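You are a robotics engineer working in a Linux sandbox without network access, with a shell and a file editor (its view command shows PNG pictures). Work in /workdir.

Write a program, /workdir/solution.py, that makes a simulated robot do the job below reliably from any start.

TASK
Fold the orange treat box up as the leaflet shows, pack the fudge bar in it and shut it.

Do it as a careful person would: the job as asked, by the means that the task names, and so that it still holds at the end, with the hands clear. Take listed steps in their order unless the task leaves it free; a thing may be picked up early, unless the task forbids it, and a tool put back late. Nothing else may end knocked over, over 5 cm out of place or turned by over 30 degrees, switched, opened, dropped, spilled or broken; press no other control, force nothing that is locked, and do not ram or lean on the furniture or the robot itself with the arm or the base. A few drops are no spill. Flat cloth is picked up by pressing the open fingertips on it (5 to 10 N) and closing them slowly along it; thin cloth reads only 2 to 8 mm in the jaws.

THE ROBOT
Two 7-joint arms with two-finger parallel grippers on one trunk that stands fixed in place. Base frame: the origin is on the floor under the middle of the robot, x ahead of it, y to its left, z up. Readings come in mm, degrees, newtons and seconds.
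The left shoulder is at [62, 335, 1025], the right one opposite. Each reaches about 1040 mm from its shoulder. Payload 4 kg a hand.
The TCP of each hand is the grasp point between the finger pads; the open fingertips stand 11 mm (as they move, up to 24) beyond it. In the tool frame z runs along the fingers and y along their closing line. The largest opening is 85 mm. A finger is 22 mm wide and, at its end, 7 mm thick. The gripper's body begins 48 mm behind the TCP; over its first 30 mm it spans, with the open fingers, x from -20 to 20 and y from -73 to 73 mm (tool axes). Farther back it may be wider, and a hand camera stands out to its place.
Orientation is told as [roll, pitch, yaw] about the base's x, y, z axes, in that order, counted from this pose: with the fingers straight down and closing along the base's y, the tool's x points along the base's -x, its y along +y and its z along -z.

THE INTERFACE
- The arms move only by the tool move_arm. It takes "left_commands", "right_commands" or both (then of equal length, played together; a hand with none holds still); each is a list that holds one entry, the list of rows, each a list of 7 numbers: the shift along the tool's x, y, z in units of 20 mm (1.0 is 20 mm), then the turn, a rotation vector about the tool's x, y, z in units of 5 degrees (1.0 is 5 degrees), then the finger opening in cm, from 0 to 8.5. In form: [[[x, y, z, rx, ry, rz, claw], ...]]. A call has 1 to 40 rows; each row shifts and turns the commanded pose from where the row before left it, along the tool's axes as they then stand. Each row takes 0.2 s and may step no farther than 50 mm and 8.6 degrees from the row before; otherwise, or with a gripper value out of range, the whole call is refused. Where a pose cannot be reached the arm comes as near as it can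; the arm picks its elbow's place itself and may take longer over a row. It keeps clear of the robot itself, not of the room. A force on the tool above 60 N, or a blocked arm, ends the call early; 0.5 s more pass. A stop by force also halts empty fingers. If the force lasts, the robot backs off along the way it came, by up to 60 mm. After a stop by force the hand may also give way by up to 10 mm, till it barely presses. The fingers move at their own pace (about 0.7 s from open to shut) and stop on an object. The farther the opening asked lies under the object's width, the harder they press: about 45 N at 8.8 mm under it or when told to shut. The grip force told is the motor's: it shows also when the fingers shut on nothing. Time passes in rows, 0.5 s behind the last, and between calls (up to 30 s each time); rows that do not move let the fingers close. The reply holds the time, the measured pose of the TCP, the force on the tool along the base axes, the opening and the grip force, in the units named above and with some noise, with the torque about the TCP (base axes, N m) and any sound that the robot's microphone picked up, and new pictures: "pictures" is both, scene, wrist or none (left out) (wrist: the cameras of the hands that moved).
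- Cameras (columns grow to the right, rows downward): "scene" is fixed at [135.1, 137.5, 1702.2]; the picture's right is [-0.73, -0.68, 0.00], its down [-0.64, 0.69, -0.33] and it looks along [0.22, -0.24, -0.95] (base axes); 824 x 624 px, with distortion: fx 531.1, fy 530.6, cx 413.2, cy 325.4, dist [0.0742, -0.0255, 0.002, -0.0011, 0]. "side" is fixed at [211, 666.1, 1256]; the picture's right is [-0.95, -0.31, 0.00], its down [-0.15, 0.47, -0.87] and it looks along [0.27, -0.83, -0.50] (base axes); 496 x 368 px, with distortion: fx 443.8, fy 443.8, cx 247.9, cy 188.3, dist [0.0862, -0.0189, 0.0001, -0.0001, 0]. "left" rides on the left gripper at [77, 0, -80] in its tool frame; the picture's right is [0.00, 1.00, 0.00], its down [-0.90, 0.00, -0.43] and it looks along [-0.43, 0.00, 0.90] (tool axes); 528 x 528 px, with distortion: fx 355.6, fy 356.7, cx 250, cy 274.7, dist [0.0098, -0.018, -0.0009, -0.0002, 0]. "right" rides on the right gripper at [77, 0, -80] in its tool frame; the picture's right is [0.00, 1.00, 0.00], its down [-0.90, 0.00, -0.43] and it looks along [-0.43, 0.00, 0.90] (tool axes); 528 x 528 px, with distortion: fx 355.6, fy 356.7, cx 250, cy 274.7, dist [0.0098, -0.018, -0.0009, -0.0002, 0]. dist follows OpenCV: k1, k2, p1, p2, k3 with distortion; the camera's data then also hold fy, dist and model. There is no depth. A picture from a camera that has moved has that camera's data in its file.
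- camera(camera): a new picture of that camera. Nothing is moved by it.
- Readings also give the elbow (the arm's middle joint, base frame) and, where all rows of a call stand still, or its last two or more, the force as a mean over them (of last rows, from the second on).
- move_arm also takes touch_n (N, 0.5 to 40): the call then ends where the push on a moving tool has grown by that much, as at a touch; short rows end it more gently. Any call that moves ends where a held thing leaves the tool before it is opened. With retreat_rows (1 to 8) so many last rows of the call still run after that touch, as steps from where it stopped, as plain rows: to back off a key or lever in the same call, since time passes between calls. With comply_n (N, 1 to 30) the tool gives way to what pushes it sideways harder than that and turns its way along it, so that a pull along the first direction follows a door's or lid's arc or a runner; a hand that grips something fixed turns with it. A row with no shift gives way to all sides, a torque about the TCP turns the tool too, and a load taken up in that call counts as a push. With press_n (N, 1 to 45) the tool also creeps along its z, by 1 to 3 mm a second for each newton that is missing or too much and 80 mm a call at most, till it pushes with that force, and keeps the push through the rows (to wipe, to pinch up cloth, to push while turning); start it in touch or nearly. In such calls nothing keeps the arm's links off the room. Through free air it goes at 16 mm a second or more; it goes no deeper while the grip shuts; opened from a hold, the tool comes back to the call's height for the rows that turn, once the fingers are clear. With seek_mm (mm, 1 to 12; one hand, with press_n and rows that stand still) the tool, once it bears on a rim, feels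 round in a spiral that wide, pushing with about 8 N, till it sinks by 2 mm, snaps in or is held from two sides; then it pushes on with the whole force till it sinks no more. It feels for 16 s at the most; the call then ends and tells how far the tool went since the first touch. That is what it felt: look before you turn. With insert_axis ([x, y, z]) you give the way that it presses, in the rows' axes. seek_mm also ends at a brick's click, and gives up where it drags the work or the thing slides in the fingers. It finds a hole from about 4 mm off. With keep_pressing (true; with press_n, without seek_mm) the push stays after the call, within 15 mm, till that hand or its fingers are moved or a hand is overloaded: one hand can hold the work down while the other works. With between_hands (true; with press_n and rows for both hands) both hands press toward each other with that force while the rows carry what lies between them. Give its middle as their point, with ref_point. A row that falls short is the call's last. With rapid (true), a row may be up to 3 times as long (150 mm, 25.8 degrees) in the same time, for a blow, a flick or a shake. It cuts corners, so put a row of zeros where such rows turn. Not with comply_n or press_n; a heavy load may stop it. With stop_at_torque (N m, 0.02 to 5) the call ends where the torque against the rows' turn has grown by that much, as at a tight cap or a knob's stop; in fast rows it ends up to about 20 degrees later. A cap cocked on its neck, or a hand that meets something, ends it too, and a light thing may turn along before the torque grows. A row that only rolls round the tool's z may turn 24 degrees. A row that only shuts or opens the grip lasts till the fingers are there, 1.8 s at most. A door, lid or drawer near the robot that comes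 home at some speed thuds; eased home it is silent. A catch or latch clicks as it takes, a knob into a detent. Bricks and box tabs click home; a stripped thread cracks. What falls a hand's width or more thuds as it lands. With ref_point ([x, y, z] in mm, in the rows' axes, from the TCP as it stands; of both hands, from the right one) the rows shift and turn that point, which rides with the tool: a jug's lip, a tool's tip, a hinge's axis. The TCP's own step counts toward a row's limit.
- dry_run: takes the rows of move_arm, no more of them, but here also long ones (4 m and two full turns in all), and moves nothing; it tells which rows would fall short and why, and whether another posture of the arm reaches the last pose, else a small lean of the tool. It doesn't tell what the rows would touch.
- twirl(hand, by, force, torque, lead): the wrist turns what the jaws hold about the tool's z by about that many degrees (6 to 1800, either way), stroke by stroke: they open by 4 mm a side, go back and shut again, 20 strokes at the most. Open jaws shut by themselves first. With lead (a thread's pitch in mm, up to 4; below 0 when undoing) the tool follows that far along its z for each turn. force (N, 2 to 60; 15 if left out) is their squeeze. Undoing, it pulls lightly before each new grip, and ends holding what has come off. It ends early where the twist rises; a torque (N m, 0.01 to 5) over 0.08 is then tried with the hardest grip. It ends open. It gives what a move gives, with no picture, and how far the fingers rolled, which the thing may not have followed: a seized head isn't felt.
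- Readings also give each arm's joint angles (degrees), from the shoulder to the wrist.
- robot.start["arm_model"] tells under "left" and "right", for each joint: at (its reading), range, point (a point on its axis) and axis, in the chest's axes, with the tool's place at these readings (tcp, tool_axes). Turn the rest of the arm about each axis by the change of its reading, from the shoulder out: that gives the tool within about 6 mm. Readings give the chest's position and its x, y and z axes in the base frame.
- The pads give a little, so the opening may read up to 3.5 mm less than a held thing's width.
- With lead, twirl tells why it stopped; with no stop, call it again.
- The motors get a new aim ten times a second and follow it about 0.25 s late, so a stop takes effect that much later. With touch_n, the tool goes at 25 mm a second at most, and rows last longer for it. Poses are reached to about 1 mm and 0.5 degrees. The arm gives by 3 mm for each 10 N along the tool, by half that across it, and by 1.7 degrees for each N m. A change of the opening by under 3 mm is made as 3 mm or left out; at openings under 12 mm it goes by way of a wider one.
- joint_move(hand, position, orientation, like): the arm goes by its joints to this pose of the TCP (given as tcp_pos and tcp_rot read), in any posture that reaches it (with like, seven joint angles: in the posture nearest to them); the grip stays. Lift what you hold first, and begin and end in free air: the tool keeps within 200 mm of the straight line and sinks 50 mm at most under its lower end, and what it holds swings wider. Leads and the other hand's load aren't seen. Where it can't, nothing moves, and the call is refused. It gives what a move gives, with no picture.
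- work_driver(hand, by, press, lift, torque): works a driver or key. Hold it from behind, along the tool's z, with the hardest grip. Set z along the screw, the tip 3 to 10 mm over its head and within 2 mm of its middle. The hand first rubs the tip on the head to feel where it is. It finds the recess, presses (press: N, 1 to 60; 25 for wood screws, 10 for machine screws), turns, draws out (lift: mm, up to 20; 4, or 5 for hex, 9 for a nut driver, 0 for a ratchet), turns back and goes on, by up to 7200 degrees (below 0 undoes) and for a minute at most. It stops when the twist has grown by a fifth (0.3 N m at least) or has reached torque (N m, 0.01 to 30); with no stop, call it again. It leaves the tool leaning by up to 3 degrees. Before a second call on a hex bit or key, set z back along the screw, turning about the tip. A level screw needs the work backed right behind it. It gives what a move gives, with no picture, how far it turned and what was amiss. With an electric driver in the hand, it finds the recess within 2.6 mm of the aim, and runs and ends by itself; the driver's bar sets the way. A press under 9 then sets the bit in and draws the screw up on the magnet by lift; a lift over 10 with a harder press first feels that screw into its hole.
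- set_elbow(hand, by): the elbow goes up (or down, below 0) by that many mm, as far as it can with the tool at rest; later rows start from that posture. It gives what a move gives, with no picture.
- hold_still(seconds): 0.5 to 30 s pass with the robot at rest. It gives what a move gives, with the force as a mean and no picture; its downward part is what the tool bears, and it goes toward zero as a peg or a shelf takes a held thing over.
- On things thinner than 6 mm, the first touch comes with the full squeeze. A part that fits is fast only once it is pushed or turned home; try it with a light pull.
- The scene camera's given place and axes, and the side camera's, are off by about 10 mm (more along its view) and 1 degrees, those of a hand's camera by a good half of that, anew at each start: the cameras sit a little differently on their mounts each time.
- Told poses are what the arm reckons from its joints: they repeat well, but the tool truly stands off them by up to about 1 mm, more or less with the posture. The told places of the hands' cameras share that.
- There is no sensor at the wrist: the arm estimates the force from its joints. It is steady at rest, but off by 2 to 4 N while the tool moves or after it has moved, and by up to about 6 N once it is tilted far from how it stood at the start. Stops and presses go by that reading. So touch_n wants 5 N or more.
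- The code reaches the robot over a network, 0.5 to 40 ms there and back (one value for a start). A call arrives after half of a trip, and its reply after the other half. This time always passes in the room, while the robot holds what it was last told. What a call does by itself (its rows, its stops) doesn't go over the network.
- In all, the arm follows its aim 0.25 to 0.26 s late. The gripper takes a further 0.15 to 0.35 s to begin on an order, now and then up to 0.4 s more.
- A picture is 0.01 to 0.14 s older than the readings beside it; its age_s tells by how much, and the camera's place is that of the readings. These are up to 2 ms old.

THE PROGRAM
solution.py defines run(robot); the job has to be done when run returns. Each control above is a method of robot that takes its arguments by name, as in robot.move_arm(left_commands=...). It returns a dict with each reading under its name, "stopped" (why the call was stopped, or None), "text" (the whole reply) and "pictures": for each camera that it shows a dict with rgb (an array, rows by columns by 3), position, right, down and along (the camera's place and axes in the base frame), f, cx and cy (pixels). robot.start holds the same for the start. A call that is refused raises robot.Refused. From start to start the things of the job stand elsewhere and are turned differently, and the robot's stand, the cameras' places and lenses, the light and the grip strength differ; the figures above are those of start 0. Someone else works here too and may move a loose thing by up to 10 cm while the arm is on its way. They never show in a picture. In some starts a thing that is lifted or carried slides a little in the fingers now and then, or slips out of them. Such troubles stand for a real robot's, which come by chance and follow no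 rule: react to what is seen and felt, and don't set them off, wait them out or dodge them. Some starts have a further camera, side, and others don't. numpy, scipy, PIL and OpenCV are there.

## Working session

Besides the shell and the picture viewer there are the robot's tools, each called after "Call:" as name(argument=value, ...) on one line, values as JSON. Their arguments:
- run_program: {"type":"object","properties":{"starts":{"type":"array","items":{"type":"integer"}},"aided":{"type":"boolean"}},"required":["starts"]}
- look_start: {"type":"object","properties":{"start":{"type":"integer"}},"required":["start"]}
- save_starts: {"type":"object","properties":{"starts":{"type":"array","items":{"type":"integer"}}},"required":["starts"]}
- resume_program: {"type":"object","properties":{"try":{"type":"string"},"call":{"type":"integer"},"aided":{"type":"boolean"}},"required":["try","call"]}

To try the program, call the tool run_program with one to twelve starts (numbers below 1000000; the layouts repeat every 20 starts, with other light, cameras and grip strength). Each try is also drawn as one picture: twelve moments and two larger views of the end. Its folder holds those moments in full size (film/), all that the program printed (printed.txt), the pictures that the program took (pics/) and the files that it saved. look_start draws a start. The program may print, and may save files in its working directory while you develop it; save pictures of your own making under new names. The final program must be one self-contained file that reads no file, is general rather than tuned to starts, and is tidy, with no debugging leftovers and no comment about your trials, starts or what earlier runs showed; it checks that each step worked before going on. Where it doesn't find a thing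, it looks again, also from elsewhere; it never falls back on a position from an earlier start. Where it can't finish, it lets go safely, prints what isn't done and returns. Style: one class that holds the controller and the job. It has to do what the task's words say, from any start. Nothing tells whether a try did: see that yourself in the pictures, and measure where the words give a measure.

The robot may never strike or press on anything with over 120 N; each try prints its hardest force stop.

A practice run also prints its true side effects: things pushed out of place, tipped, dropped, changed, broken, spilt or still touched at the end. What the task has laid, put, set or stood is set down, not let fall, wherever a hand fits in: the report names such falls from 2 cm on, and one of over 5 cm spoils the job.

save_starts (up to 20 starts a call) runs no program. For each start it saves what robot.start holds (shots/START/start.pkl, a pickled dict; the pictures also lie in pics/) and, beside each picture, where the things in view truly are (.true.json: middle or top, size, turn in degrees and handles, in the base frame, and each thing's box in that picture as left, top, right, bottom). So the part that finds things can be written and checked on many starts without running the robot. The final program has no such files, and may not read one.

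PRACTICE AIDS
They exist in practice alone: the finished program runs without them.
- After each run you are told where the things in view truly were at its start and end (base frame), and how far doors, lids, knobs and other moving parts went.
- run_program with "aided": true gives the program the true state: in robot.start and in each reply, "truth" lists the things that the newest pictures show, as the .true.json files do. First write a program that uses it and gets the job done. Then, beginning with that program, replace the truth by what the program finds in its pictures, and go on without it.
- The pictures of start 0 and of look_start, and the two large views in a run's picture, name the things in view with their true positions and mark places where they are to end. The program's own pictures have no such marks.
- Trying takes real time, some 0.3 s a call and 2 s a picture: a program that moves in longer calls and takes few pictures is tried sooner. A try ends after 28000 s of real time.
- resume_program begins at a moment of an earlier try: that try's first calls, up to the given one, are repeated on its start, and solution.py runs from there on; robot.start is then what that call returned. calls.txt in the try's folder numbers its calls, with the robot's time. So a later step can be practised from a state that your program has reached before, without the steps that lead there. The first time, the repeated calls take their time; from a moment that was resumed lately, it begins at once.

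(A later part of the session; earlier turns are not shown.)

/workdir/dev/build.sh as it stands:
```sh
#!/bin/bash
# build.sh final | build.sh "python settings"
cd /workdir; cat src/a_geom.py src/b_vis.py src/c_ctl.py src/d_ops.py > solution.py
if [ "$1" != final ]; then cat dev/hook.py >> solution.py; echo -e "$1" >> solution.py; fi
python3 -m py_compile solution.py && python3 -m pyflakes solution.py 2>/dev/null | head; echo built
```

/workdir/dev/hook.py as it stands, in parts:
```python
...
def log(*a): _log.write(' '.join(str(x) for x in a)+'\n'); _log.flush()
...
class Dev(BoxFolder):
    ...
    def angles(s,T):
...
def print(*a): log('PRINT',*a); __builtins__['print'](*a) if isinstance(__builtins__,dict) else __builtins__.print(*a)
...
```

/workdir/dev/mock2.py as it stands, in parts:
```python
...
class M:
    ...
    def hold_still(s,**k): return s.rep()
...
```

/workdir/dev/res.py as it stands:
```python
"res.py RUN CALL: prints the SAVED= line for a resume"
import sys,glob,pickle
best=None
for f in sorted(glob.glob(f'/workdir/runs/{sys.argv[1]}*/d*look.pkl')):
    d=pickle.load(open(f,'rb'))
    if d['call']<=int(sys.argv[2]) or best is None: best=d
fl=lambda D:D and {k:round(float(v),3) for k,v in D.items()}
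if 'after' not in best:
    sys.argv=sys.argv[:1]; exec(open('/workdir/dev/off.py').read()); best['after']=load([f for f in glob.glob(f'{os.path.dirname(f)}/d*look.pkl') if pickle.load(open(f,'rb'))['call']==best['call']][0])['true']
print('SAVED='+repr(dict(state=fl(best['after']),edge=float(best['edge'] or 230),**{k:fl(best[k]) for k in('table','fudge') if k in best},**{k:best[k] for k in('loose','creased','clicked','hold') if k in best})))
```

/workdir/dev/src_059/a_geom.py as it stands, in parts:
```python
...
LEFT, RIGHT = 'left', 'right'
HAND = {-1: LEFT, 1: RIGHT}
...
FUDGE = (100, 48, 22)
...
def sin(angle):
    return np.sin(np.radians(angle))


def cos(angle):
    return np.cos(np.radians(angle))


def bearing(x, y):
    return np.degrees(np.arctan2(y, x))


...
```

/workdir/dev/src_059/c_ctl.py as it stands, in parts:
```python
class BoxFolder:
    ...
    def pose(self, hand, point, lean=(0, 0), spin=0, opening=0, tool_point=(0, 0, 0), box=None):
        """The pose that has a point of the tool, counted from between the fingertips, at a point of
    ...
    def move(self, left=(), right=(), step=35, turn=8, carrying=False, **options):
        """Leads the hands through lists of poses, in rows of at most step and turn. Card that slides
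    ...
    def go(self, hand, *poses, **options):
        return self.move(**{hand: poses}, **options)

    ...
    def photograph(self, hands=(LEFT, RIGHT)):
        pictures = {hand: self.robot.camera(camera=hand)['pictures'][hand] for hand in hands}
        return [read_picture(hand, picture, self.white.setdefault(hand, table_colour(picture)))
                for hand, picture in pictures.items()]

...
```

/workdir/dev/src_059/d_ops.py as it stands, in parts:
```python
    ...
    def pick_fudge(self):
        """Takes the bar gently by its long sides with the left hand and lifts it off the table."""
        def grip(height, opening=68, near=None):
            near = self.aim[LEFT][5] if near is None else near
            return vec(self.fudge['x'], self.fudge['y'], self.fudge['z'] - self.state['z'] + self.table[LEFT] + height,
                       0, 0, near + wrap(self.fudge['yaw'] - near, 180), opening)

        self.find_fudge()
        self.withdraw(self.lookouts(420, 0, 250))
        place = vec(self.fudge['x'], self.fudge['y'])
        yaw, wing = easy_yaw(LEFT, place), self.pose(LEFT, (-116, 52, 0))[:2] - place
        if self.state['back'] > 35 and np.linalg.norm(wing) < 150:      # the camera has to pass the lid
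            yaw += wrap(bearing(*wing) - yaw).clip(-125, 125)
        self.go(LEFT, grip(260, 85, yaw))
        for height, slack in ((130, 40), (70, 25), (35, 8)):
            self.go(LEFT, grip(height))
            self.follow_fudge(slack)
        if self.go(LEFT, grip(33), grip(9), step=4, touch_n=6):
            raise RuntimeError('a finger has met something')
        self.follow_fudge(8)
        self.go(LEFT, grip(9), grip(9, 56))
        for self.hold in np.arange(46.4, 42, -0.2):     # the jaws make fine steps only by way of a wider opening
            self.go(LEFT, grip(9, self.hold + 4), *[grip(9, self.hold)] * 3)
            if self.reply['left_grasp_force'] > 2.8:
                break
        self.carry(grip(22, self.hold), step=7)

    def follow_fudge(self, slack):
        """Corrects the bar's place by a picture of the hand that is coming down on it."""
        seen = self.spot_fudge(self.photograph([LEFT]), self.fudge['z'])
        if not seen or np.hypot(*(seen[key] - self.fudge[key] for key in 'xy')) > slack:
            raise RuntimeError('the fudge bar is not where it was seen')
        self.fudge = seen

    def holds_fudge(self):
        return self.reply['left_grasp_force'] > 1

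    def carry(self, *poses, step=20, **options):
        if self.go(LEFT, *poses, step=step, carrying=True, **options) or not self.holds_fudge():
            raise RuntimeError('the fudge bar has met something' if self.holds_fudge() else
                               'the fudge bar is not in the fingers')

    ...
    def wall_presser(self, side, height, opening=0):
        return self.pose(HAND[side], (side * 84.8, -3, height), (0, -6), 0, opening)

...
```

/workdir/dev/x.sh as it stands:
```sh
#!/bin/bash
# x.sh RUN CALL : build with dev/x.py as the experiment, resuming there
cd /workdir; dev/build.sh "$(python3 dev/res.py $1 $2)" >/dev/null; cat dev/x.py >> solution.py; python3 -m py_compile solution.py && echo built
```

```bash
cd /workdir && python3 - <<'EOF'
import re
p='src/d_ops.py'; s=open(p).read()
old=s[s.index("        self.go(LEFT, grip(9), grip(9, 56))\n"):s.index("    def follow_fudge")]
new='''        self.go(LEFT, grip(9), grip(9, 56))
        self.close_gently()
        self.carry(grip(22, self.hold), step=7)

    def close_gently(self):
        """Narrows the fingers till they hold the bar without denting it. The jaws make fine steps
        only by way of a wider opening."""
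        place, self.hold = self.aim[LEFT][:6], FUDGE[1] - 1.3
        for wider in np.arange(4, 11, 0.4):
            self.go(LEFT, *[np.r_[place, self.hold + wider]] * 3, *[np.r_[place, self.hold]] * 4)
            squeeze = np.mean([self.robot.hold_still(seconds=0.5)['left_grasp_force'] for _ in range(3)])
            if squeeze > 1.9:
                return
            self.hold -= 0.07 if squeeze > 0.7 else 0.5
        raise RuntimeError('the fingers do not find the fudge bar')

'''
s=s.replace(old,new).replace("return self.reply['left_grasp_force'] > 1\n","return self.reply['left_grasp_force'] > 0.7\n")
open(p,'w').write(s)
EOF
for d in runs/053* runs/059*; do echo $d; grep -E 'lock_side|roll_side:32|LOOK.*(creasing the (left|right)|locking)' $d/log.txt | grep -E 'w[0-9]+/|LOOK|click' | sed -E 's/ [lr] e\[[^]]*\] F\[[^]]*\]//; s/TRUE.* t[0-9]+ //; s/ERR.*//; s/  +/ /g; s/^\. [0-9]+ //; s/LOOK [0-9]+ t[0-9]+ //; s/(lock|roll)_side//' | tr '\n' ' ' | sed 's/\[lock/\n[lock/g'; echo; done 2>&1 | cut -c1-420
```

```text
runs/053_start10
[creasing the right wall] rO=29 rT=36 rI=20  [creasing the left wall] lO=29 lT=43 lI=20  :25 L F[-1 0 6] w86/1 |  :36 R w9/21 |  :41 R e[-1 1 13] F[3 -4 23] w9/16 | heard: click, click 
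[locking the right wall] F=90 B=90 rbe=89 rO=89 rT=87 rI=92  :36 L w9/15 |  :41 L e[0 1 13] F[-3 -3 25] w10/17 | heard: click, click 
[locking the left wall] lbe=89 lO=89 lT=88 lI=91  
runs/053_start11
[creasing the right wall] rO=30 rT=47 rI=20  [creasing the left wall] lO=30 lT=46 lI=20  :35 R w38/1 |  :36 R w9/12 |  :41 R e[0 2 8] F[7 -1 15] w9/14 | heard: click, click 
[locking the right wall] F=91 B=89 rbe=89 rO=89 rT=91 rI=88  :36 L F[5 -2 2] w9/16 |  :41 L e[1 1 11] F[1 -2 21] w10/18 | heard: click, click 
[locking the left wall] lfe=89 lbe=89 lO=89 lT=87 lI=92  
runs/053_start12
[creasing the right wall] rO=30 rT=36 rI=19  [creasing the left wall] lO=32 lT=47 lI=18  :34 R w29/2 |  :36 R w9/22 |  :41 R w10/24 | heard: click, click stopped in row 11 (right hand): the force on the tool changed by as much as was asked; the commanded pose now lies on the row's line, as far along as the tool got 
[locking the right wall] F=91 B=90 rbe=89 rO=89 rT=89 rI=90  :36 L e[1 -1 3] F[0 -3 5] w9/16 |  :41 L e[1 1 14] F[-2 -6 26] w9/19 | heard: click, click 
[locking the left wall] lbe=89 lO=89 lT=88 lI=91  
runs/053_start13
[creasing the right wall] rO=27 rT=17  [creasing the left wall] lO=27 lT=18 lI=31  :34 R w38/2 |  :35 R e[0 0 6] F[2 -1 13] w39/4 |  :36 R e[-2 0 14] F[4 -4 29] w8/3 |  
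[locking the right wall] F=74 B=72 rfe=80 rO=50 rT=6  [creasing the right wall] F=64 rfe=88 rO=33 rT=51 rI=5  :34 R w38/2 |  :36 R e[1 1 2] F[1 1 6] w9/13 |  :41 R e[1 2 8] F[2 1 18] w9/14 |  
[locking the right wall] F=88 B=92 rO=90 rT=70 rI=108  :26 L e[1 0 4] F[3 -1 7] w23/2 |  :29 w23/1 R |  :30 w23/2 R e[6 0 18] F[12 -5 35] w41/12 |  :36 R w7/2 |  :42 R w3/37 |  :44 R e[-2 0 11] F[-1 -2 23] w3/37 |  :46 R e[-5 1 16] F[-3 -3 32] w3/37 |  :49 L R w3/38 |  
[locking the right wall] F=67 B=65 rfe=69 rbe=70 rO=19 rT=19 rI=33  :41 R e[1 0 6] F[1 -2 13] w7/1 |  
[locking the right wall] F=93 B=93 rfe=87 rbe=89 rO=24 rT=38 rI=52  :25 L e[0 1 2] w62/1 |  :36 R w9/10 |  :41 R e[0 1 7] F[1 1 14] w9/12 |  :42 R w8/43 |  
[locking the right wall] F=88 rO=47 rI=64  
runs/053_start8
[creasing the right wall] rO=30 rT=47 rI=20  [creasing the left wall] lO=31 lT=44 lI=19  :36 L e[1 1 4] F[-1 -1 11] R F[1 -1 6] w9/18 |  :36 R F[1 -1 6] w9/18 |  :41 R e[0 1 15] F[6 -7 29] w9/20 | heard: click, click 
[locking the right wall] F=90 B=89 rbe=89 rO=89 rT=88 rI=91  :34 L w37/1 |  :35 L e[-1 0 3] F[-6 0 6] w38/3 |  :36 L F[-3 -1 3] w10/15 |  :41 L e[-1 1 13] F[-6 -3 25] w10/17 | heard: click, click 
[locking the left wall] lbe=89 lO=89 lT=90 lI=90  
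runs/053_start9
[creasing the right wall] rO=27 rT=18 rI=31  [creasing the left wall] lO=30 lT=45 lI=20  :35 R w39/2 |  :36 R w11/21 |  :41 R e[1 1 12] F[6 -4 22] w9/18 |  :42 R e[3 -1 -2] w12/43 |  :44 R w10/43 |  :46 R w9/43 |  :49 L e[0 1 2] F[1 4 5] R F[0 -2 -5] w9/43 |  
[locking the right wall] B=63 lfe=79 lO=40 rO=51 rT=29 rI=72  
runs/059_start11
[creasing the right wall] rO=31 rT=47 rI=19  [creasing the left wall] lO=29 lT=47 lI=21  :32 R w14/2 |  :19 R w9/16 |  :22 R e[0 2 12] F[5 -2 23] w9/18 |  :23 R w10/40 |  
[locking the right wall] F=92 B=92 lfe=84 lbe=82 rO=51 rT=42 rI=66  [creasing the right wall] F=66 B=65 rO=28 rT=52 rI=3  :32 R w17/12 |  :19 R F[2 -1 3] w9/16 |  :22 R e[0 1 10] F[6 -1 20] w9/18 | heard: click, click 
[locking the right wall] F=86 B=90 lbe=84 rbe=89 rO=89 rT=92 rI=87  :32 L w16/7 |  :19 L w9/14 |  :22 L e[0 1 9] F[-3 0 17] w9/15 | heard: click, click 
[locking the left wall] F=89 lfe=89 lbe=89 lO=89 lT=90 lI=89  
runs/059_start13
[creasing the right wall] rO=30 rT=44 rI=20  [creasing the left wall] lO=29 lT=38 lI=19  :32 L e[1 0 3] F[3 1 8] R F[-2 3 2] w15/5 |  :32 R F[-2 3 2] w15/5 |  :19 R w9/16 |  :22 R e[0 2 11] F[3 0 20] w9/17 | heard: click, click 
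[locking the right wall] F=91 B=90 rbe=89 rO=89 rT=90 rI=89  :32 L w14/3 |  :19 L w9/19 |  :22 L e[0 1 11] F[-4 -3 21] w9/20 |  :26 L e[2 -1 13] F[0 -3 26] | heard: click, click 
[locking the left wall] lbe=89 lO=89 lT=89 lI=90  
runs/059_start14
[creasing the right wall] rO=32 rT=48 rI=18  [creasing the left wall] lO=30 lT=47 lI=15  :19 R w10/27 |  :22 R e[-1 1 12] F[0 -2 25] w9/19 | heard: click, click 
[locking the right wall] F=87 B=90 rbe=89 rO=89 rT=86 rI=93  :32 L F[2 -2 4] w17/15 |  :19 L F[1 -3 5] w10/23 |  :22 L e[0 1 14] F[-5 -3 30] w10/24 | heard: click, click 
[locking the left wall] lbe=89 lO=89 lT=92 lI=87  
runs/059_start15
[creasing the right wall] rO=30 rT=47 rI=20  [creasing the left wall] lO=30 lT=48 lI=18  :19 R w9/28 |  :22 R e[-1 1 13] F[4 -4 23] w10/20 | heard: click, click 
[locking the right wall] F=87 B=91 rbe=89 rO=89 rT=86 rI=93  :19 L w9/28 |  :22 L e[1 1 13] F[-1 -5 24] w9/20 | heard: click, click 
[locking the left wall] lbe=89 lO=89 lT=88 lI=92  
runs/059_start16
[creasing the right wall] rO=29 rT=42 rI=19  [creasing the left wall] lO=30 lT=46 lI=20  :32 R w14/5 |  :19 R w9/14 |  :22 R e[0 1 12] F[3 -3 24] w9/15 | heard: click, click 
[locking the right wall] F=90 B=89 rbe=89 rO=89 rT=88 rI=91  :32 L w15/4 |  :19 L w9/17 |  :22 L e[0 0 14] F[-4 -2 27] w10/18 | heard: click, click 
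[locking the left wall] lbe=89 lO=89 lT=89 lI=91  
runs/059_start9
[creasing the right wall] rO=30 rT=48 rI=20  [creasing the left wall] lO=30 lT=48 lI=19  :32 L e[1 1 5] F[-2 1 13] R F[-5 -1 -1] w16/4 |  :32 R F[-5 -1 -1] w16/4 |  :19 R F[-4 -1 0] w9/18 |  :22 R e[0 2 14] F[1 -6 23] w9/19 |  
[locking the right wall] F=92 B=88 rbe=89 rO=90 rT=73 rI=106  :19 R w9/33 |  :22 R w10/33 | heard: click, click stopped in row 11 (right hand): the force on the tool changed by as much as was asked; the commanded pose now lies on the row's line, as far along as the tool got 
[locking the right wall] F=89 rT=86 rI=94  :32 L w15/4 R e[-3 0 8] F[-1 -2 15] |  :32 L w15/4 R e[-3 0 8] F[-1 -2 15] |  :32 L w15/4 R e[-3 0 8] F[-1 -2 15] |  :32 L w15/4 |  :19 L F[-1 3 3] w10/30 |  :22 L e[0 0 19] F[-8 -6 39] w10/30 | heard: click, click 
[locking the left wall] lbe=89 lO=89 lT=89 lI=90  
```

```bash
cd /workdir && grep -E 'lock_side:22' runs/059_start9/log.txt runs/059_start13/log.txt | cut -c1-60; cat > dev/x.py <<'EOF'
SIDE=1
def work(s):
    side=SIDE; hand=HAND[side]
    def fingers(h,o=0): return s.wall_presser(side,h,o)
    s.aim[hand]=fingers(1,5.5)
    log('G',s.angles(s.spy.seen))
    s.go(hand,fingers(10,5.5),*[fingers(10,2)]*5,pictures='wrist')
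    s.go(hand,fingers(-10,2),step=2,touch_n=40,pictures='wrist')
    s.go(hand,fingers(8,2),*[fingers(8,25)]*4,fingers(75,25),pictures='wrist')
Dev.work=work
FINE=[f'{HAND[SIDE]} {p}' for p in('outer','top','inner','front ear','back ear')]+['front','back']
EOF
dev/x.sh 059_start11 254
```

```text
runs/059_start9/log.txt:. 252 lock_side:22 l e[2 0 5] F[-1 0
runs/059_start9/log.txt:. 269 lock_side:22 R w10/33  |  hear
runs/059_start9/log.txt:. 292 lock_side:22 L e[0 0 19] F[-8 
runs/059_start13/log.txt:. 255 lock_side:22 l e[1 1 3] F[2 1
runs/059_start13/log.txt:. 275 lock_side:22 L e[0 1 11] F[-4
built
```

Call:
resume_program(try="059_start11", call=254, aided=true)

```text
start 11: the program ran to its end; ended at 655 s after 3 calls; force stops 0; side effects: treat box left back ear is still touched; treat box right side is still touched; treat box right inner is still touched; treat box left front ear is still touched; picture: runs/064_start11/film.png
truly, at the start (base frame, mm): orange treat box middle [528.0, -183.0, 741.0], turned 20.0 degrees; fudge bar middle [494.0, 157.0, 751.0], turned -50.0 degrees; orange treat box inside top [527.0, -179.0, 743.0], turned 20.0 degrees; orange treat box tuck flap middle [453.0, 29.0, 741.0], turned to -0.0 degrees (shut 90.0, open 0.0); orange treat box left front ear middle [452.0, -290.0, 741.0], turned to -0.0 degrees (shut 90.0, open 0.0); orange treat box right lid wing middle [566.0, -6.0, 741.0], turned to 0.0 degrees (shut 90.0, open 0.0); orange treat box front wall middle [554.0, -255.0, 741.0], turned to 0.0 degrees (shut 90.0, open 0.0); orange treat box lid middle [477.0, -39.0, 741.0], turned to -0.0 degrees (shut 90.0, open 0.0); orange treat box left outer wall middle [422.0, -221.0, 741.0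], turned to -0.0 degrees (shut 90.0, open 0.0); orange treat box left wall top middle [396.0, -230.0, 741.0], turned to 0.0 degrees (shut 90.0, open 0.0); orange treat box left inner wall middle [370.0, -239.0, 741.0], turned to 0.0 degrees (shut 90.0, open 0.0); orange treat box right back ear middle [604.0, -75.0, 741.0], turned to 0.0 degrees (shut 90.0, open 0.0); orange treat box right front ear middle [655.0, -218.0, 741.0], turned to -0.0 degrees (shut 90.0, open 0.0); orange treat box back wall middle [502.0, -110.0, 741.0], turned to -0.0 degrees (shut 90.0, open 0.0); orange treat box left lid wing middle [388.0, -70.0, 741.0], turned to 0.0 degrees (shut 90.0, open 0.0); orange treat box left back ear middle [402.0, -147.0, 741.0], turned to 0.0 degrees (shut 90.0, open 0.0)
truly, at the end (base frame, mm): orange treat box middle [489.0, -3.0, 754.0], turned -91.0 degrees; fudge bar middle [380.0, 216.0, 751.0], turned -90.0 degrees; orange treat box inside top [493.0, -3.0, 756.0], turned -91.0 degrees; orange treat box right wall top middle [488.0, -93.0, 819.0], turned to 50.7 degrees (shut 90.0, open 0.0); orange treat box right inner wall middle [488.0, -69.0, 811.0], turned to 69.8 degrees (shut 90.0, open 0.0); orange treat box left inner wall middle [491.0, 133.0, 789.0], turned to 20.7 degrees (shut 90.0, open 0.0); orange treat box left front ear middle [462.0, 85.0, 764.0], turned to 89.5 degrees (shut 90.0, open 0.0); orange treat box left back ear middle [520.0, 85.0, 764.0], turned to 86.9 degrees (shut 90.0, open 0.0); orange treat box right outer wall middle [488.0, -93.0, 792.0], turned to 75.4 degrees (shut 90.0, open 0.0); orange treat box left outer wall middle [491.0, 108.0, 750.0], turned to 29.5 degrees (shut 90.0, open 0.0); orange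 treat box left wall top middle [491.0, 132.0, 762.0], turned to 46.7 degrees (shut 90.0, open 0.0); orange treat box right front ear middle [459.0, -84.0, 789.0], turned to 88.9 degrees (shut 90.0, open 0.0); orange treat box right back ear middle [517.0, -84.0, 789.0], turned to 88.9 degrees (shut 90.0, open 0.0); orange treat box right lid wing middle [538.0, -82.0, 868.0], turned to -0.1 degrees (shut 90.0, open 0.0); orange treat box left lid wing middle [541.0, 105.0, 841.0], turned to -0.5 degrees (shut 90.0, open 0.0); orange treat box front wall middle [438.0, 1.0, 778.0], turned to 92.5 degrees (shut 90.0, open 0.0)
truly, parts that move: orange treat box tuck flap turns from 90 (shut) to 0 (open) degrees: -0 at the start, -0 to 2.7 on the way, 1.3 at the end; orange treat box left front ear turns from 90 (shut) to 0 (open) degrees: -0 at the start, -3.8 to 172 on the way, 89.5 at the end; orange treat box right lid wing turns from 90 (shut) to 0 (open) degrees: 0 at the start, -0.1 to 0.2 on the way, -0.1 at the end; orange treat box front wall turns from 90 (shut) to 0 (open) degrees: 0 at the start, 0 to 136.9 on the way, 92.5 at the end; orange treat box lid turns from 90 (shut) to 0 (open) degrees: -0 at the start, -1.4 to 10.6 on the way, -1.4 at the end; orange treat box left outer wall turns from 90 (shut) to 0 (open) degrees: -0 at the start, -0.1 to 88.6 on the way, 29.5 at the end; orange treat box left wall top turns from 90 (shut) to 0 (open) degrees: 0 at the start, -2.2 to 93.8 on the way, 46.7 at the end; orange treat box left inner wall turns from 90 (shut) to 0 (open) degrees: 0 at the start, 0 to 95.1 on the way, 20.7 at the end
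The box is folded, packed and shut.
```

```bash
cd /workdir && dev/L '.' '' 260; ls runs/064*/pics
```

```text
/workdir/runs/064_start11
G F=91.8 lfe=90 lbe=86 lO=30 lT=47 lI=21 rfe=89.5 rbe=89.5 rO=90.0 rT=69.9 rI=110.2 
. 1 work:5 l F[0 1 9] R e[0 1 2] F[1 2 4] w9/27 | F=91.8 rfe=89.5 rbe=89.5 rO=90.0 rT=69.8 rI=110.3 
. 2 work:6 l F[0 2 8] R e[0 3 15] F[6 -3 27] w9/23 | F=91.8 rfe=89.5 rbe=89.5 rO=90.0 rT=70.4 rI=109.7 
. 3 work:7 l F[-1 1 7] R | box[5 -1 14] -1 t8 F=92.5 rfe=88.9 rbe=88.9 rO=75.4 rT=50.7 rI=69.8 
PRINT The box is folded, packed and shut.
END finding the box and the fudge bar 3 calls
298_right.json
298_right.png
299_right.json
299_right.png
300_right.json
300_right.png
```

```bash
cd /workdir && cat > dev/x.py <<'EOF'
SIDE=1
def work(s):
    side=SIDE; hand=HAND[side]
    def fingers(h,o=0): return s.wall_presser(side,h,o)
    s.aim[hand]=fingers(1,5.5); old=5.5
    log('G',s.angles(s.spy.seen))
    for pinch,h in ((7,22),(7,30),(5.5,30),(2,22)):
        s.go(hand,fingers(8,old),*[fingers(8,14)]*4)
        s.go(hand,fingers(h,14),step=5)
        s.go(hand,*[fingers(h,pinch)]*5)
        s.go(hand,fingers(h-10,pinch),step=2,touch_n=40)
        s.go(hand,fingers(1,pinch),step=2,touch_n=40); old=pinch
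        if s.clicks: break
Dev.work=work; LIVE=True
FINE=[f'{HAND[SIDE]} {p}' for p in('outer','top','inner')]
EOF
dev/x.sh 059_start11 254
```

```text
built
```

Call:
resume_program(try="059_start11", call=254, aided=true)

```text
start 11: the program ran to its end; ended at 682 s after 20 calls; force stops 0; side effects: treat box left back ear is still touched; treat box right side is still touched; treat box right inner is still touched; treat box left front ear is still touched; picture: runs/065_start11/film.png
truly, at the start (base frame, mm): orange treat box middle [528.0, -183.0, 741.0], turned 20.0 degrees; fudge bar middle [494.0, 157.0, 751.0], turned -50.0 degrees; orange treat box inside top [527.0, -179.0, 743.0], turned 20.0 degrees; orange treat box tuck flap middle [453.0, 29.0, 741.0], turned to -0.0 degrees (shut 90.0, open 0.0); orange treat box left front ear middle [452.0, -290.0, 741.0], turned to -0.0 degrees (shut 90.0, open 0.0); orange treat box right lid wing middle [566.0, -6.0, 741.0], turned to 0.0 degrees (shut 90.0, open 0.0); orange treat box front wall middle [554.0, -255.0, 741.0], turned to 0.0 degrees (shut 90.0, open 0.0); orange treat box lid middle [477.0, -39.0, 741.0], turned to -0.0 degrees (shut 90.0, open 0.0); orange treat box left outer wall middle [422.0, -221.0, 741.0], turned to -0.0 degrees (shut 90.0, open 0.0); orange treat box left wall top middle [396.0, -230.0, 741.0], turned to 0.0 degrees (shut 90.0, open 0.0); orange treat box left inner wall middle [370.0, -239.0, 741.0], turned to 0.0 degrees (shut 90.0, open 0.0); orange treat box right back ear middle [604.0, -75.0, 741.0], turned to 0.0 degrees (shut 90.0, open 0.0); orange treat box right front ear middle [655.0, -218.0, 741.0], turned to -0.0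 degrees (shut 90.0, open 0.0); orange treat box back wall middle [502.0, -110.0, 741.0], turned to -0.0 degrees (shut 90.0, open 0.0); orange treat box left lid wing middle [388.0, -70.0, 741.0], turned to 0.0 degrees (shut 90.0, open 0.0); orange treat box left back ear middle [402.0, -147.0, 741.0], turned to 0.0 degrees (shut 90.0, open 0.0)
truly, at the end (base frame, mm): orange treat box middle [491.0, 1.0, 741.0], turned -90.0 degrees; fudge bar middle [380.0, 216.0, 751.0], turned -90.0 degrees; orange treat box inside top [495.0, 1.0, 743.0], turned -90.0 degrees; orange treat box right inner wall middle [491.0, -81.0, 769.0], turned to 109.8 degrees (shut 90.0, open 0.0); orange treat box right outer wall middle [491.0, -87.0, 766.0], turned to 90.0 degrees (shut 90.0, open 0.0); orange treat box right wall top middle [491.0, -84.0, 792.0], turned to 70.3 degrees (shut 90.0, open 0.0); orange treat box right front ear middle [462.0, -84.0, 764.0], turned to 89.5 degrees (shut 90.0, open 0.0); orange treat box right back ear middle [520.0, -84.0, 764.0], turned to 89.5 degrees (shut 90.0, open 0.0); orange treat box left inner wall middle [491.0, 131.0, 796.0], turned to 20.7 degrees (shut 90.0, open 0.0); orange treat box left front ear middle [462.0, 86.0, 764.0], turned to 90.5 degrees (shut 90.0, open 0.0); orange treat box left back ear middle [520.0, 87.0, 764.0], turned to 87.3 degrees (shut 90.0, open 0.0); orange treat box left outer wall middle [491.0, 111.0, 754.0], turned to 29.4 degrees (shut 90.0, open 0.0); orange treat box left wall top middle [491.0, 133.0, 769.0], turned to 46.7 degrees (shut 90.0, open 0.0); orange treat box left lid wing middle [542.0, 95.0, 843.0], turned to -0.5 degrees (shut 90.0, open 0.0); orange treat box right lid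 wing middle [541.0, -94.0, 843.0], turned to -0.1 degrees (shut 90.0, open 0.0); orange treat box front wall middle [439.0, 1.0, 766.0], turned to 91.8 degrees (shut 90.0, open 0.0)
truly, parts that move: orange treat box tuck flap turns from 90 (shut) to 0 (open) degrees: -0 at the start, -0 to -0 on the way, -0 at the end; orange treat box left front ear turns from 90 (shut) to 0 (open) degrees: -0 at the start, -0 to 90.6 on the way, 90.5 at the end; orange treat box right lid wing turns from 90 (shut) to 0 (open) degrees: 0 at the start, -0.1 to 0 on the way, -0.1 at the end; orange treat box front wall turns from 90 (shut) to 0 (open) degrees: 0 at the start, 0 to 91.8 on the way, 91.8 at the end; orange treat box lid turns from 90 (shut) to 0 (open) degrees: -0 at the start, -0 to -0 on the way, -0 at the end; orange treat box left outer wall turns from 90 (shut) to 0 (open) degrees: -0 at the start, -0 to 29.5 on the way, 29.4 at the end; orange treat box left wall top turns from 90 (shut) to 0 (open) degrees: 0 at the start, 0 to 46.8 on the way, 46.7 at the end; orange treat box left inner wall turns from 90 (shut) to 0 (open) degrees: 0 at the start, 0 to 20.7 on the way, 20.7 at the end
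The box is folded, packed and shut.
```

```bash
cd /workdir && dev/L '.' '' 260
```

```text
/workdir/runs/065_start11
G F=92 lfe=90 lbe=86 lO=30 lT=47 lI=21 rfe=90 rbe=90 rO=90.0 rT=69.9 rI=110.2 
. 1 work:6 l F[0 1 9] R | rO=89.6 rT=69.7 rI=106.3 
. 2 work:7 l F[-1 1 9] R w15/1 | box[1 0 5] 0 t2 rO=89.6 rT=69.7 rI=105.9 
. 3 work:8 l F[-1 2 8] R F[3 -3 0] w10/7 | box[2 0 5] 0 t2 rO=89.9 rT=69.5 rI=109.8 
. 4 work:9 l F[0 2 8] R e[0 0 2] F[4 -2 5] w9/5 | rO=90.0 rT=69.7 rI=110.4 
. 5 work:10 l F[0 2 7] R e[0 1 4] F[4 1 9] w9/6 | rO=90.0 rT=69.2 rI=110.8 
. 6 work:6 l F[-1 2 8] R | rO=89.7 rT=69.2 rI=107.3 
. 7 work:7 l F[-1 2 7] R | box[3 0 8] 0 t4 rO=89.4 rT=69.4 rI=104.8 
. 8 work:8 l F[-1 2 7] R F[4 -3 0] w11/13 | box[3 0 7] 0 t4 rO=89.8 rT=70.0 rI=108.7 
. 9 work:9 l F[0 2 7] R w10/9 | rO=89.9 rT=70.4 rI=109.7 
. 10 work:10 l F[1 3 6] R e[1 1 7] F[5 -1 12] w9/10 | rO=90.0 rT=70.3 rI=109.8 
. 11 work:6 l F[0 2 7] R | rO=89.5 rT=70.2 rI=105.1 
. 12 work:7 l F[0 2 7] R | rO=89.5 rT=70.1 rI=105.5 
. 13 work:8 l F[-1 2 7] R w9/12 | rO=90.0 rT=69.3 rI=110.7 
. 14 work:9 l F[-1 2 6] R e[1 1 8] F[7 -5 15] w9/12 | rO=90.0 rT=69.3 rI=110.7 
. 15 work:10 l F[-1 2 7] R e[1 3 9] F[4 -1 15] w9/13 | rO=90.0 rT=69.4 rI=110.6 
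. 16 work:6 l F[-1 2 7] R | rO=89.6 rT=69.4 rI=106.5 
. 17 work:7 l F[-2 2 7] R | box[2 1 5] 0 t2 rO=89.6 rT=69.4 rI=105.8 
. 18 work:8 l F[-1 2 7] R F[5 -1 -1] w10/29 | box[2 1 4] 0 t2 rO=89.9 rT=70.0 rI=110.1 
. 19 work:9 l F[0 3 7] R e[0 1 3] F[3 -1 3] w9/28 | rO=90.0 rT=70.3 rI=109.8 
. 20 work:10 l F[0 3 6] R e[0 1 14] F[7 -6 25] w9/29 | rO=90.0 rT=70.3 rI=109.8 
PRINT The box is folded, packed and shut.
END finding the box and the fudge bar 20 calls
```

```bash
cd /workdir && cat > dev/x.py <<'EOF'
SIDE=1
def work(s):
    side=SIDE; hand=HAND[side]; other=HAND[-side]
    def fingers(h,o=0): return s.wall_presser(side,h,o)
    def clamp(angle, rise):
        (y1, z1), (y0, z0) = [(end * (52.5 + up * cos(angle) - out * sin(angle)), 1.4 + up * sin(angle) + out * cos(angle))
                              for end, out, up in ((1, 35, 40), (-1, 44, 34.1))]
        return s.pose(other, (-side * 87, (y0 + y1) / 2, (z0 + z1) / 2 + rise),
                         (-side * 5, -bearing(y1 - y0, z1 - z0)), -side * 90, min(85, np.hypot(y1 - y0, z1 - z0) - 4))
    s.aim[hand]=fingers(1,5.5); old=5.5; s.aim[other]=clamp(92,-4.5)
    s.photograph(); log('G',s.angles(s.fresh))
    for rise in (-1,1,3):
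        s.go(other,clamp(92,rise),step=2)
        s.go(hand,fingers(-1-rise*2,old),step=2)
        if s.clicks: break
Dev.work=work; LIVE=True
FINE=[f'{HAND[SIDE]} {p}' for p in('outer','top','inner')]+['front','back']
EOF
dev/x.sh 059_start11 254
```

```text
built
```

Call:
resume_program(try="059_start11", call=254, aided=true)

```text
start 11: the program ran to its end; ended at 652 s after 8 calls; force stops 0; side effects: treat box is still touched; treat box right side is still touched; treat box right inner is still touched; treat box left front ear is still touched; picture: runs/066_start11/film.png
truly, at the start (base frame, mm): orange treat box middle [528.0, -183.0, 741.0], turned 20.0 degrees; fudge bar middle [494.0, 157.0, 751.0], turned -50.0 degrees; orange treat box inside top [527.0, -179.0, 743.0], turned 20.0 degrees; orange treat box tuck flap middle [453.0, 29.0, 741.0], turned to -0.0 degrees (shut 90.0, open 0.0); orange treat box left front ear middle [452.0, -290.0, 741.0], turned to -0.0 degrees (shut 90.0, open 0.0); orange treat box right lid wing middle [566.0, -6.0, 741.0], turned to 0.0 degrees (shut 90.0, open 0.0); orange treat box front wall middle [554.0, -255.0, 741.0], turned to 0.0 degrees (shut 90.0, open 0.0); orange treat box lid middle [477.0, -39.0, 741.0], turned to -0.0 degrees (shut 90.0, open 0.0); orange treat box left outer wall middle [422.0, -221.0, 741.0], turned to -0.0 degrees (shut 90.0, open 0.0); orange treat box left wall top middle [396.0, -230.0, 741.0], turned to 0.0 degrees (shut 90.0, open 0.0); orange treat box left inner wall middle [370.0, -239.0, 741.0], turned to 0.0 degrees (shut 90.0, open 0.0); orange treat box right back ear middle [604.0, -75.0, 741.0], turned to 0.0 degrees (shut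 90.0, open 0.0); orange treat box right front ear middle [655.0, -218.0, 741.0], turned to -0.0 degrees (shut 90.0, open 0.0); orange treat box back wall middle [502.0, -110.0, 741.0], turned to -0.0 degrees (shut 90.0, open 0.0); orange treat box left lid wing middle [388.0, -70.0, 741.0], turned to 0.0 degrees (shut 90.0, open 0.0); orange treat box left back ear middle [402.0, -147.0, 741.0], turned to 0.0 degrees (shut 90.0, open 0.0)
truly, at the end (base frame, mm): orange treat box middle [490.0, 1.0, 741.0], turned -90.0 degrees; fudge bar middle [380.0, 216.0, 751.0], turned -90.0 degrees; orange treat box inside top [494.0, 1.0, 743.0], turned -90.0 degrees; orange treat box right inner wall middle [489.0, -81.0, 768.0], turned to 103.4 degrees (shut 90.0, open 0.0); orange treat box right outer wall middle [489.0, -87.0, 766.0], turned to 90.1 degrees (shut 90.0, open 0.0); orange treat box right wall top middle [489.0, -84.0, 791.0], turned to 76.9 degrees (shut 90.0, open 0.0); orange treat box right front ear middle [460.0, -84.0, 764.0], turned to 89.6 degrees (shut 90.0, open 0.0); orange treat box right back ear middle [518.0, -84.0, 764.0], turned to 89.6 degrees (shut 90.0, open 0.0); orange treat box left inner wall middle [490.0, 131.0, 796.0], turned to 20.7 degrees (shut 90.0, open 0.0); orange treat box left front ear middle [461.0, 87.0, 764.0], turned to 87.7 degrees (shut 90.0, open 0.0); orange treat box left back ear middle [519.0, 87.0, 764.0], turned to 86.1 degrees (shut 90.0, open 0.0); orange treat box left outer wall middle [490.0, 111.0, 754.0], turned to 29.5 degrees (shut 90.0, open 0.0); orange treat box left wall top middle [491.0, 133.0, 769.0], turned to 46.8 degrees (shut 90.0, open 0.0); orange treat box left lid wing middle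 [541.0, 95.0, 843.0], turned to -0.6 degrees (shut 90.0, open 0.0); orange treat box right lid wing middle [540.0, -94.0, 843.0], turned to -0.1 degrees (shut 90.0, open 0.0); orange treat box front wall middle [438.0, 1.0, 766.0], turned to 91.3 degrees (shut 90.0, open 0.0)
truly, parts that move: orange treat box tuck flap turns from 90 (shut) to 0 (open) degrees: -0 at the start, -0 to -0 on the way, -0 at the end; orange treat box left front ear turns from 90 (shut) to 0 (open) degrees: -0 at the start, -0 to 90.1 on the way, 87.7 at the end; orange treat box right lid wing turns from 90 (shut) to 0 (open) degrees: 0 at the start, -0.1 to 0 on the way, -0.1 at the end; orange treat box front wall turns from 90 (shut) to 0 (open) degrees: 0 at the start, 0 to 91.8 on the way, 91.3 at the end; orange treat box lid turns from 90 (shut) to 0 (open) degrees: -0 at the start, -0 to -0 on the way, -0 at the end; orange treat box left outer wall turns from 90 (shut) to 0 (open) degrees: -0 at the start, -0 to 29.5 on the way, 29.5 at the end; orange treat box left wall top turns from 90 (shut) to 0 (open) degrees: 0 at the start, 0 to 46.8 on the way, 46.8 at the end; orange treat box left inner wall turns from 90 (shut) to 0 (open) degrees: 0 at the start, 0 to 20.7 on the way, 20.7 at the end
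The box is folded, packed and shut.
```

```bash
cd /workdir && dev/L '.' '' 260; python3 -c "
import cv2,glob,numpy as np
f=sorted(glob.glob('runs/066*/pics/*.png')); print(f)
cv2.imwrite('pics/m.png',cv2.resize(np.hstack([cv2.imread(x) for x in f[:2]]),None,fx=1.5,fy=1.5,interpolation=cv2.INTER_CUBIC))"
```

```text
/workdir/runs/066_start11
G F=91.8 lfe=90 lbe=86 lO=30 lT=47 lI=21 rfe=90 rbe=90 rO=90.0 rT=69.9 rI=110.2 
. 3 work:11 L r e[0 2 11] F[4 -1 21] w9/17 | F=91.7 rO=90.0 rT=70.0 rI=110.1 
. 4 work:12 R e[0 2 10] F[4 -1 21] w9/17 | F=91.7 rO=90.0 rT=70.1 rI=110.0 
. 5 work:11 L r e[0 2 10] F[4 -1 21] w9/16 | F=91.7 rO=90.0 rT=70.1 rI=110.0 
. 6 work:12 R e[0 2 12] F[5 -1 22] w9/18 | F=91.7 rO=90.0 rT=70.2 rI=109.9 
. 7 work:11 L r e[0 2 11] F[5 -1 21] w9/16 | F=91.4 rO=90.0 rT=70.4 rI=109.7 
. 8 work:12 R e[0 2 12] F[5 0 21] w9/18 | F=91.3 rO=90.1 rT=76.9 rI=103.5 
PRINT The box is folded, packed and shut.
END finding the box and the fudge bar 8 calls
['runs/066_start11/pics/299_left.png', 'runs/066_start11/pics/300_right.png']
```

View /workdir/pics/m.png

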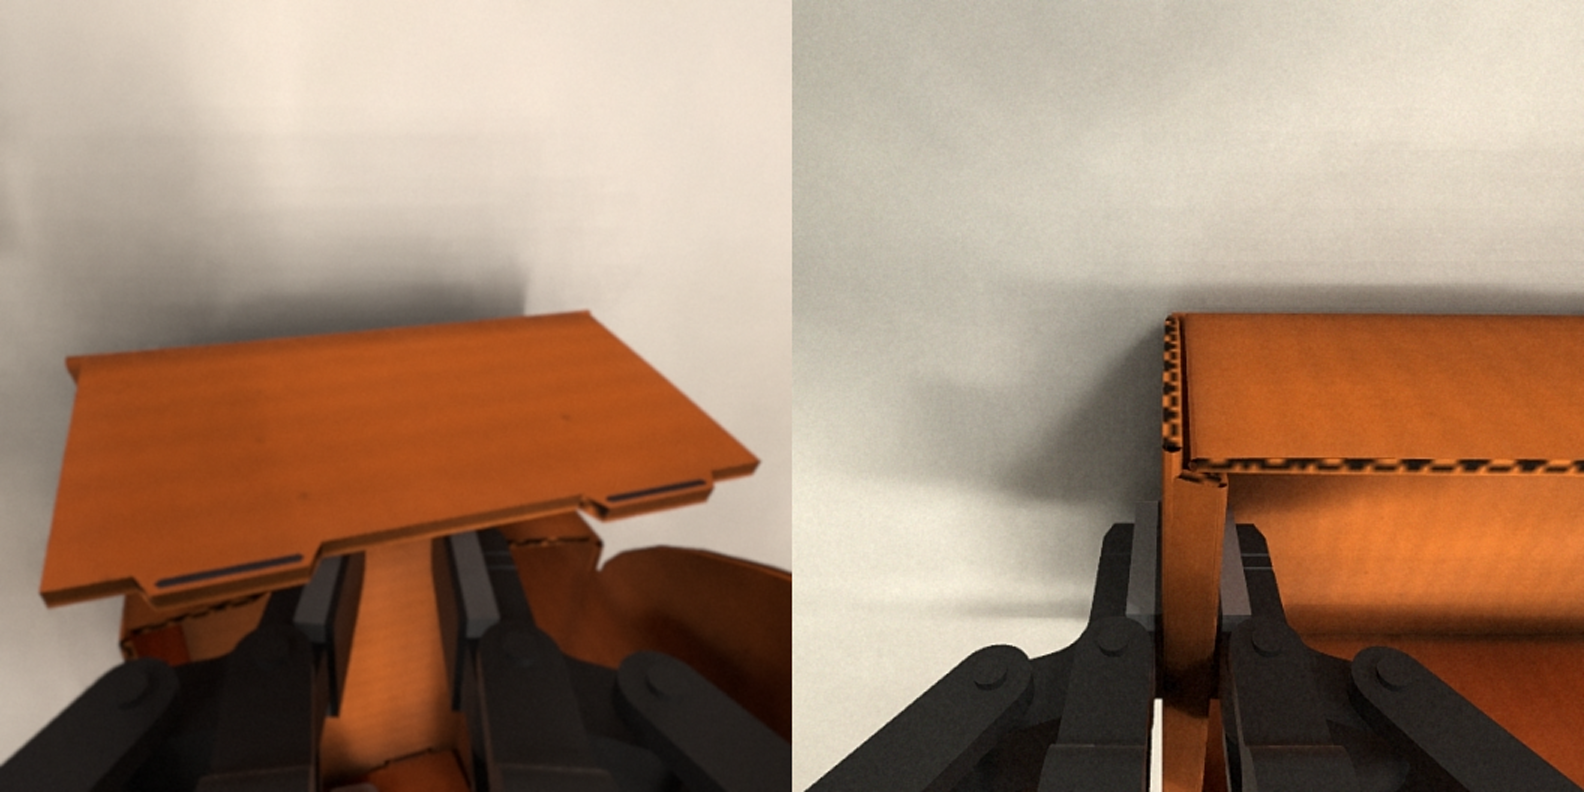

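```bash
cd /workdir && cat > dev/x.py <<'EOF'
SIDE=1
def work(s):
    side=SIDE; hand=HAND[side]; other=HAND[-side]
    def fingers(h,o=0): return s.wall_presser(side,h,o)
    s.aim[hand]=fingers(1,5.5); old=5.5
    a=s.aim[other]
    s.move(**{other:[np.r_[a[:2],a[2]+12,a[3:]]],hand:[fingers(-7,old)]},step=1,touch_n=25)
    s.go(hand, fingers(8, old), *[fingers(8, 25)] * 4, fingers(75, 25), *[fingers(70)] * 4)
Dev.work=work; LIVE=True
FINE=[f'{HAND[SIDE]} {p}' for p in('outer','top','inner')]+['front','back']
EOF
dev/x.sh 059_start11 254
```

```text
built
```

Call:
resume_program(try="059_start11", call=254, aided=true)

```text
start 11: the program ran to its end; ended at 653 s after 2 calls; force stops 0; side effects: treat box left front ear is still touched; treat box left back ear is still touched; treat box right side is still touched; treat box right inner is still touched; picture: runs/067_start11/film.png
truly, at the start (base frame, mm): orange treat box middle [528.0, -183.0, 741.0], turned 20.0 degrees; fudge bar middle [494.0, 157.0, 751.0], turned -50.0 degrees; orange treat box inside top [527.0, -179.0, 743.0], turned 20.0 degrees; orange treat box tuck flap middle [453.0, 29.0, 741.0], turned to -0.0 degrees (shut 90.0, open 0.0); orange treat box left front ear middle [452.0, -290.0, 741.0], turned to -0.0 degrees (shut 90.0, open 0.0); orange treat box right lid wing middle [566.0, -6.0, 741.0], turned to 0.0 degrees (shut 90.0, open 0.0); orange treat box front wall middle [554.0, -255.0, 741.0], turned to 0.0 degrees (shut 90.0, open 0.0); orange treat box lid middle [477.0, -39.0, 741.0], turned to -0.0 degrees (shut 90.0, open 0.0); orange treat box left outer wall middle [422.0, -221.0, 741.0], turned to -0.0 degrees (shut 90.0, open 0.0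); orange treat box left wall top middle [396.0, -230.0, 741.0], turned to 0.0 degrees (shut 90.0, open 0.0); orange treat box left inner wall middle [370.0, -239.0, 741.0], turned to 0.0 degrees (shut 90.0, open 0.0); orange treat box right back ear middle [604.0, -75.0, 741.0], turned to 0.0 degrees (shut 90.0, open 0.0); orange treat box right front ear middle [655.0, -218.0, 741.0], turned to -0.0 degrees (shut 90.0, open 0.0); orange treat box back wall middle [502.0, -110.0, 741.0], turned to -0.0 degrees (shut 90.0, open 0.0); orange treat box left lid wing middle [388.0, -70.0, 741.0], turned to 0.0 degrees (shut 90.0, open 0.0); orange treat box left back ear middle [402.0, -147.0, 741.0], turned to 0.0 degrees (shut 90.0, open 0.0)
truly, at the end (base frame, mm): orange treat box middle [484.0, -9.0, 776.0], turned -90.0 degrees; fudge bar middle [380.0, 216.0, 751.0], turned -90.0 degrees; orange treat box inside top [488.0, -9.0, 777.0], turned -90.0 degrees; orange treat box right inner wall middle [488.0, -80.0, 822.0], turned to 106.2 degrees (shut 90.0, open 0.0); orange treat box right outer wall middle [488.0, -89.0, 821.0], turned to 89.3 degrees (shut 90.0, open 0.0); orange treat box right wall top middle [491.0, -80.0, 845.0], turned to 67.6 degrees (shut 90.0, open 0.0); orange treat box right front ear middle [454.0, -85.0, 826.0], turned to 89.3 degrees (shut 90.0, open 0.0); orange treat box left inner wall middle [490.0, 129.0, 797.0], turned to 20.7 degrees (shut 90.0, open 0.0); orange treat box right back ear middle [522.0, -86.0, 818.0], turned to 89.3 degrees (shut 90.0, open 0.0); orange treat box left front ear middle [453.0, 80.0, 785.0], turned to 91.7 degrees (shut 90.0, open 0.0); orange treat box left back ear middle [521.0, 81.0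, 776.0], turned to 82.9 degrees (shut 90.0, open 0.0); orange treat box left outer wall middle [485.0, 100.0, 761.0], turned to 30.2 degrees (shut 90.0, open 0.0); orange treat box left wall top middle [487.0, 125.0, 771.0], turned to 46.6 degrees (shut 90.0, open 0.0); orange treat box left lid wing middle [566.0, 105.0, 840.0], turned to -0.6 degrees (shut 90.0, open 0.0); orange treat box right lid wing middle [567.0, -78.0, 887.0], turned to -0.1 degrees (shut 90.0, open 0.0); orange treat box front wall middle [431.0, -2.0, 805.0], turned to 80.3 degrees (shut 90.0, open 0.0)
truly, parts that move: orange treat box tuck flap turns from 90 (shut) to 0 (open) degrees: -0 at the start, -0 to -0 on the way, -0 at the end; orange treat box left front ear turns from 90 (shut) to 0 (open) degrees: -0 at the start, -0 to 91.7 on the way, 91.7 at the end; orange treat box right lid wing turns from 90 (shut) to 0 (open) degrees: 0 at the start, -0.1 to 0 on the way, -0.1 at the end; orange treat box front wall turns from 90 (shut) to 0 (open) degrees: 0 at the start, 0 to 91.8 on the way, 80.3 at the end; orange treat box lid turns from 90 (shut) to 0 (open) degrees: -0 at the start, -0 to -0 on the way, -0 at the end; orange treat box left outer wall turns from 90 (shut) to 0 (open) degrees: -0 at the start, -0 to 30.2 on the way, 30.2 at the end; orange treat box left wall top turns from 90 (shut) to 0 (open) degrees: 0 at the start, 0 to 46.8 on the way, 46.6 at the end; orange treat box left inner wall turns from 90 (shut) to 0 (open) degrees: 0 at the start, 0 to 20.7 on the way, 20.7 at the end
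The box is folded, packed and shut.
```

```bash
cd /workdir && dev/L '.' '' 260; dev/x.sh 059_start9 252
```

```text
/workdir/runs/067_start11
. 1 work:5 L e[-1 -1 -4] R e[0 2 11] F[5 -1 22] w9/17 | F=91.7 lfe=87 lbe=86 lO=30 lT=47 lI=21 rfe=90 rbe=90 rO=90.0 rT=70.3 rI=109.8 
. 2 work:6 R e[2 -1 -2] F[5 -1 -7] w17/38 | box[11 -6 36] 0 t16 F=80.3 lfe=92 lbe=83 rO=89.3 rT=67.6 rI=106.2 
PRINT The box is folded, packed and shut.
END finding the box and the fudge bar 2 calls
built
```

Call:
resume_program(try="059_start9", call=252, aided=true)

```text
start 9: the program ran to its end; ended at 636 s after 2 calls; force stops 0; side effects: none; picture: runs/068_start9/film.png
truly, at the start (base frame, mm): orange treat box middle [502.0, -31.0, 741.0], turned -20.0 degrees; fudge bar middle [432.0, 211.0, 751.0], turned -139.0 degrees; orange treat box inside top [504.0, -27.0, 743.0], turned -20.0 degrees; orange treat box left lid wing middle [466.0, 146.0, 741.0], turned to 0.0 degrees (shut 90.0, open 0.0); orange treat box right front ear middle [577.0, -139.0, 741.0], turned to -0.0 degrees (shut 90.0, open 0.0); orange treat box front wall middle [476.0, -103.0, 741.0], turned to 0.0 degrees (shut 90.0, open 0.0); orange treat box tuck flap middle [580.0, 179.0, 741.0], turned to -0.0 degrees (shut 90.0, open 0.0); orange treat box lid middle [555.0, 112.0, 741.0], turned to -0.0 degrees (shut 90.0, open 0.0); orange treat box right outer wall middle [608.0, -70.0, 741.0], turned to -0.0 degrees (shut 90.0, open 0.0); orange treat box right wall top middle [635.0, -79.0, 741.0], turned to 0.0 degrees (shut 90.0, open 0.0); orange treat box left back ear middle [427.0, 77.0, 741.0], turned to 0.0 degrees (shut 90.0, open 0.0); orange treat box right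 inner wall middle [660.0, -89.0, 741.0], turned to 0.0 degrees (shut 90.0, open 0.0); orange treat box back wall middle [529.0, 41.0, 741.0], turned to -0.0 degrees (shut 90.0, open 0.0); orange treat box left front ear middle [375.0, -65.0, 741.0], turned to -0.0 degrees (shut 90.0, open 0.0); orange treat box right lid wing middle [644.0, 81.0, 741.0], turned to 0.0 degrees (shut 90.0, open 0.0); orange treat box right back ear middle [629.0, 3.0, 741.0], turned to 0.0 degrees (shut 90.0, open 0.0)
truly, at the end (base frame, mm): orange treat box middle [490.0, 0.0, 741.0], turned -90.0 degrees; fudge bar middle [379.0, 248.0, 751.0], turned -180.0 degrees; orange treat box inside top [494.0, 0.0, 743.0], turned -90.0 degrees; orange treat box left inner wall middle [491.0, 129.0, 797.0], turned to 19.5 degrees (shut 90.0, open 0.0); orange treat box right wall top middle [490.0, -85.0, 791.0], turned to 80.6 degrees (shut 90.0, open 0.0); orange treat box left back ear middle [522.0, 88.0, 766.0], turned to 83.2 degrees (shut 90.0, open 0.0); orange treat box left front ear middle [461.0, 86.0, 764.0], turned to 87.2 degrees (shut 90.0, open 0.0); orange treat box left wall top middle [491.0, 131.0, 770.0], turned to 48.3 degrees (shut 90.0, open 0.0); orange treat box left outer wall middle [491.0, 110.0, 754.0], turned to 30.3 degrees (shut 90.0, open 0.0); orange treat box right lid wing middle [548.0, -95.0, 843.0], turned to 0.2 degrees (shut 90.0, open 0.0); orange treat box right inner wall middle [490.0, -81.0, 768.0], turned to 98.4 degrees (shut 90.0, open 0.0); orange treat box right outer wall middle [490.0, -88.0, 766.0], turned to 89.5 degrees (shut 90.0, open 0.0); orange treat box left lid wing middle [549.0, 94.0, 843.0], turned to -0.2 degrees (shut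 90.0, open 0.0); orange treat box right front ear middle [460.0, -85.0, 764.0], turned to 89.5 degrees (shut 90.0, open 0.0); orange treat box right back ear middle [521.0, -85.0, 766.0], turned to 89.4 degrees (shut 90.0, open 0.0); orange treat box lid middle [548.0, 0.0, 841.0], turned to -0.7 degrees (shut 90.0, open 0.0)
truly, parts that move: orange treat box left lid wing turns from 90 (shut) to 0 (open) degrees: 0 at the start, -0.2 to 0.1 on the way, -0.2 at the end; orange treat box right front ear turns from 90 (shut) to 0 (open) degrees: -0 at the start, -4.9 to 172 on the way, 89.5 at the end; orange treat box front wall turns from 90 (shut) to 0 (open) degrees: 0 at the start, 0 to 137.6 on the way, 91.1 at the end; orange treat box tuck flap turns from 90 (shut) to 0 (open) degrees: -0 at the start, -0 to 2.8 on the way, 1.2 at the end; orange treat box lid turns from 90 (shut) to 0 (open) degrees: -0 at the start, -1.3 to 11.1 on the way, -0.7 at the end; orange treat box right outer wall turns from 90 (shut) to 0 (open) degrees: -0 at the start, -0 to 90.6 on the way, 89.5 at the end; orange treat box right wall top turns from 90 (shut) to 0 (open) degrees: 0 at the start, -3.3 to 96.7 on the way, 80.6 at the end; orange treat box left back ear turns from 90 (shut) to 0 (open) degrees: 0 at the start, -1.2 to 164.6 on the way, 83.2 at the end
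The box is folded, packed and shut.
```

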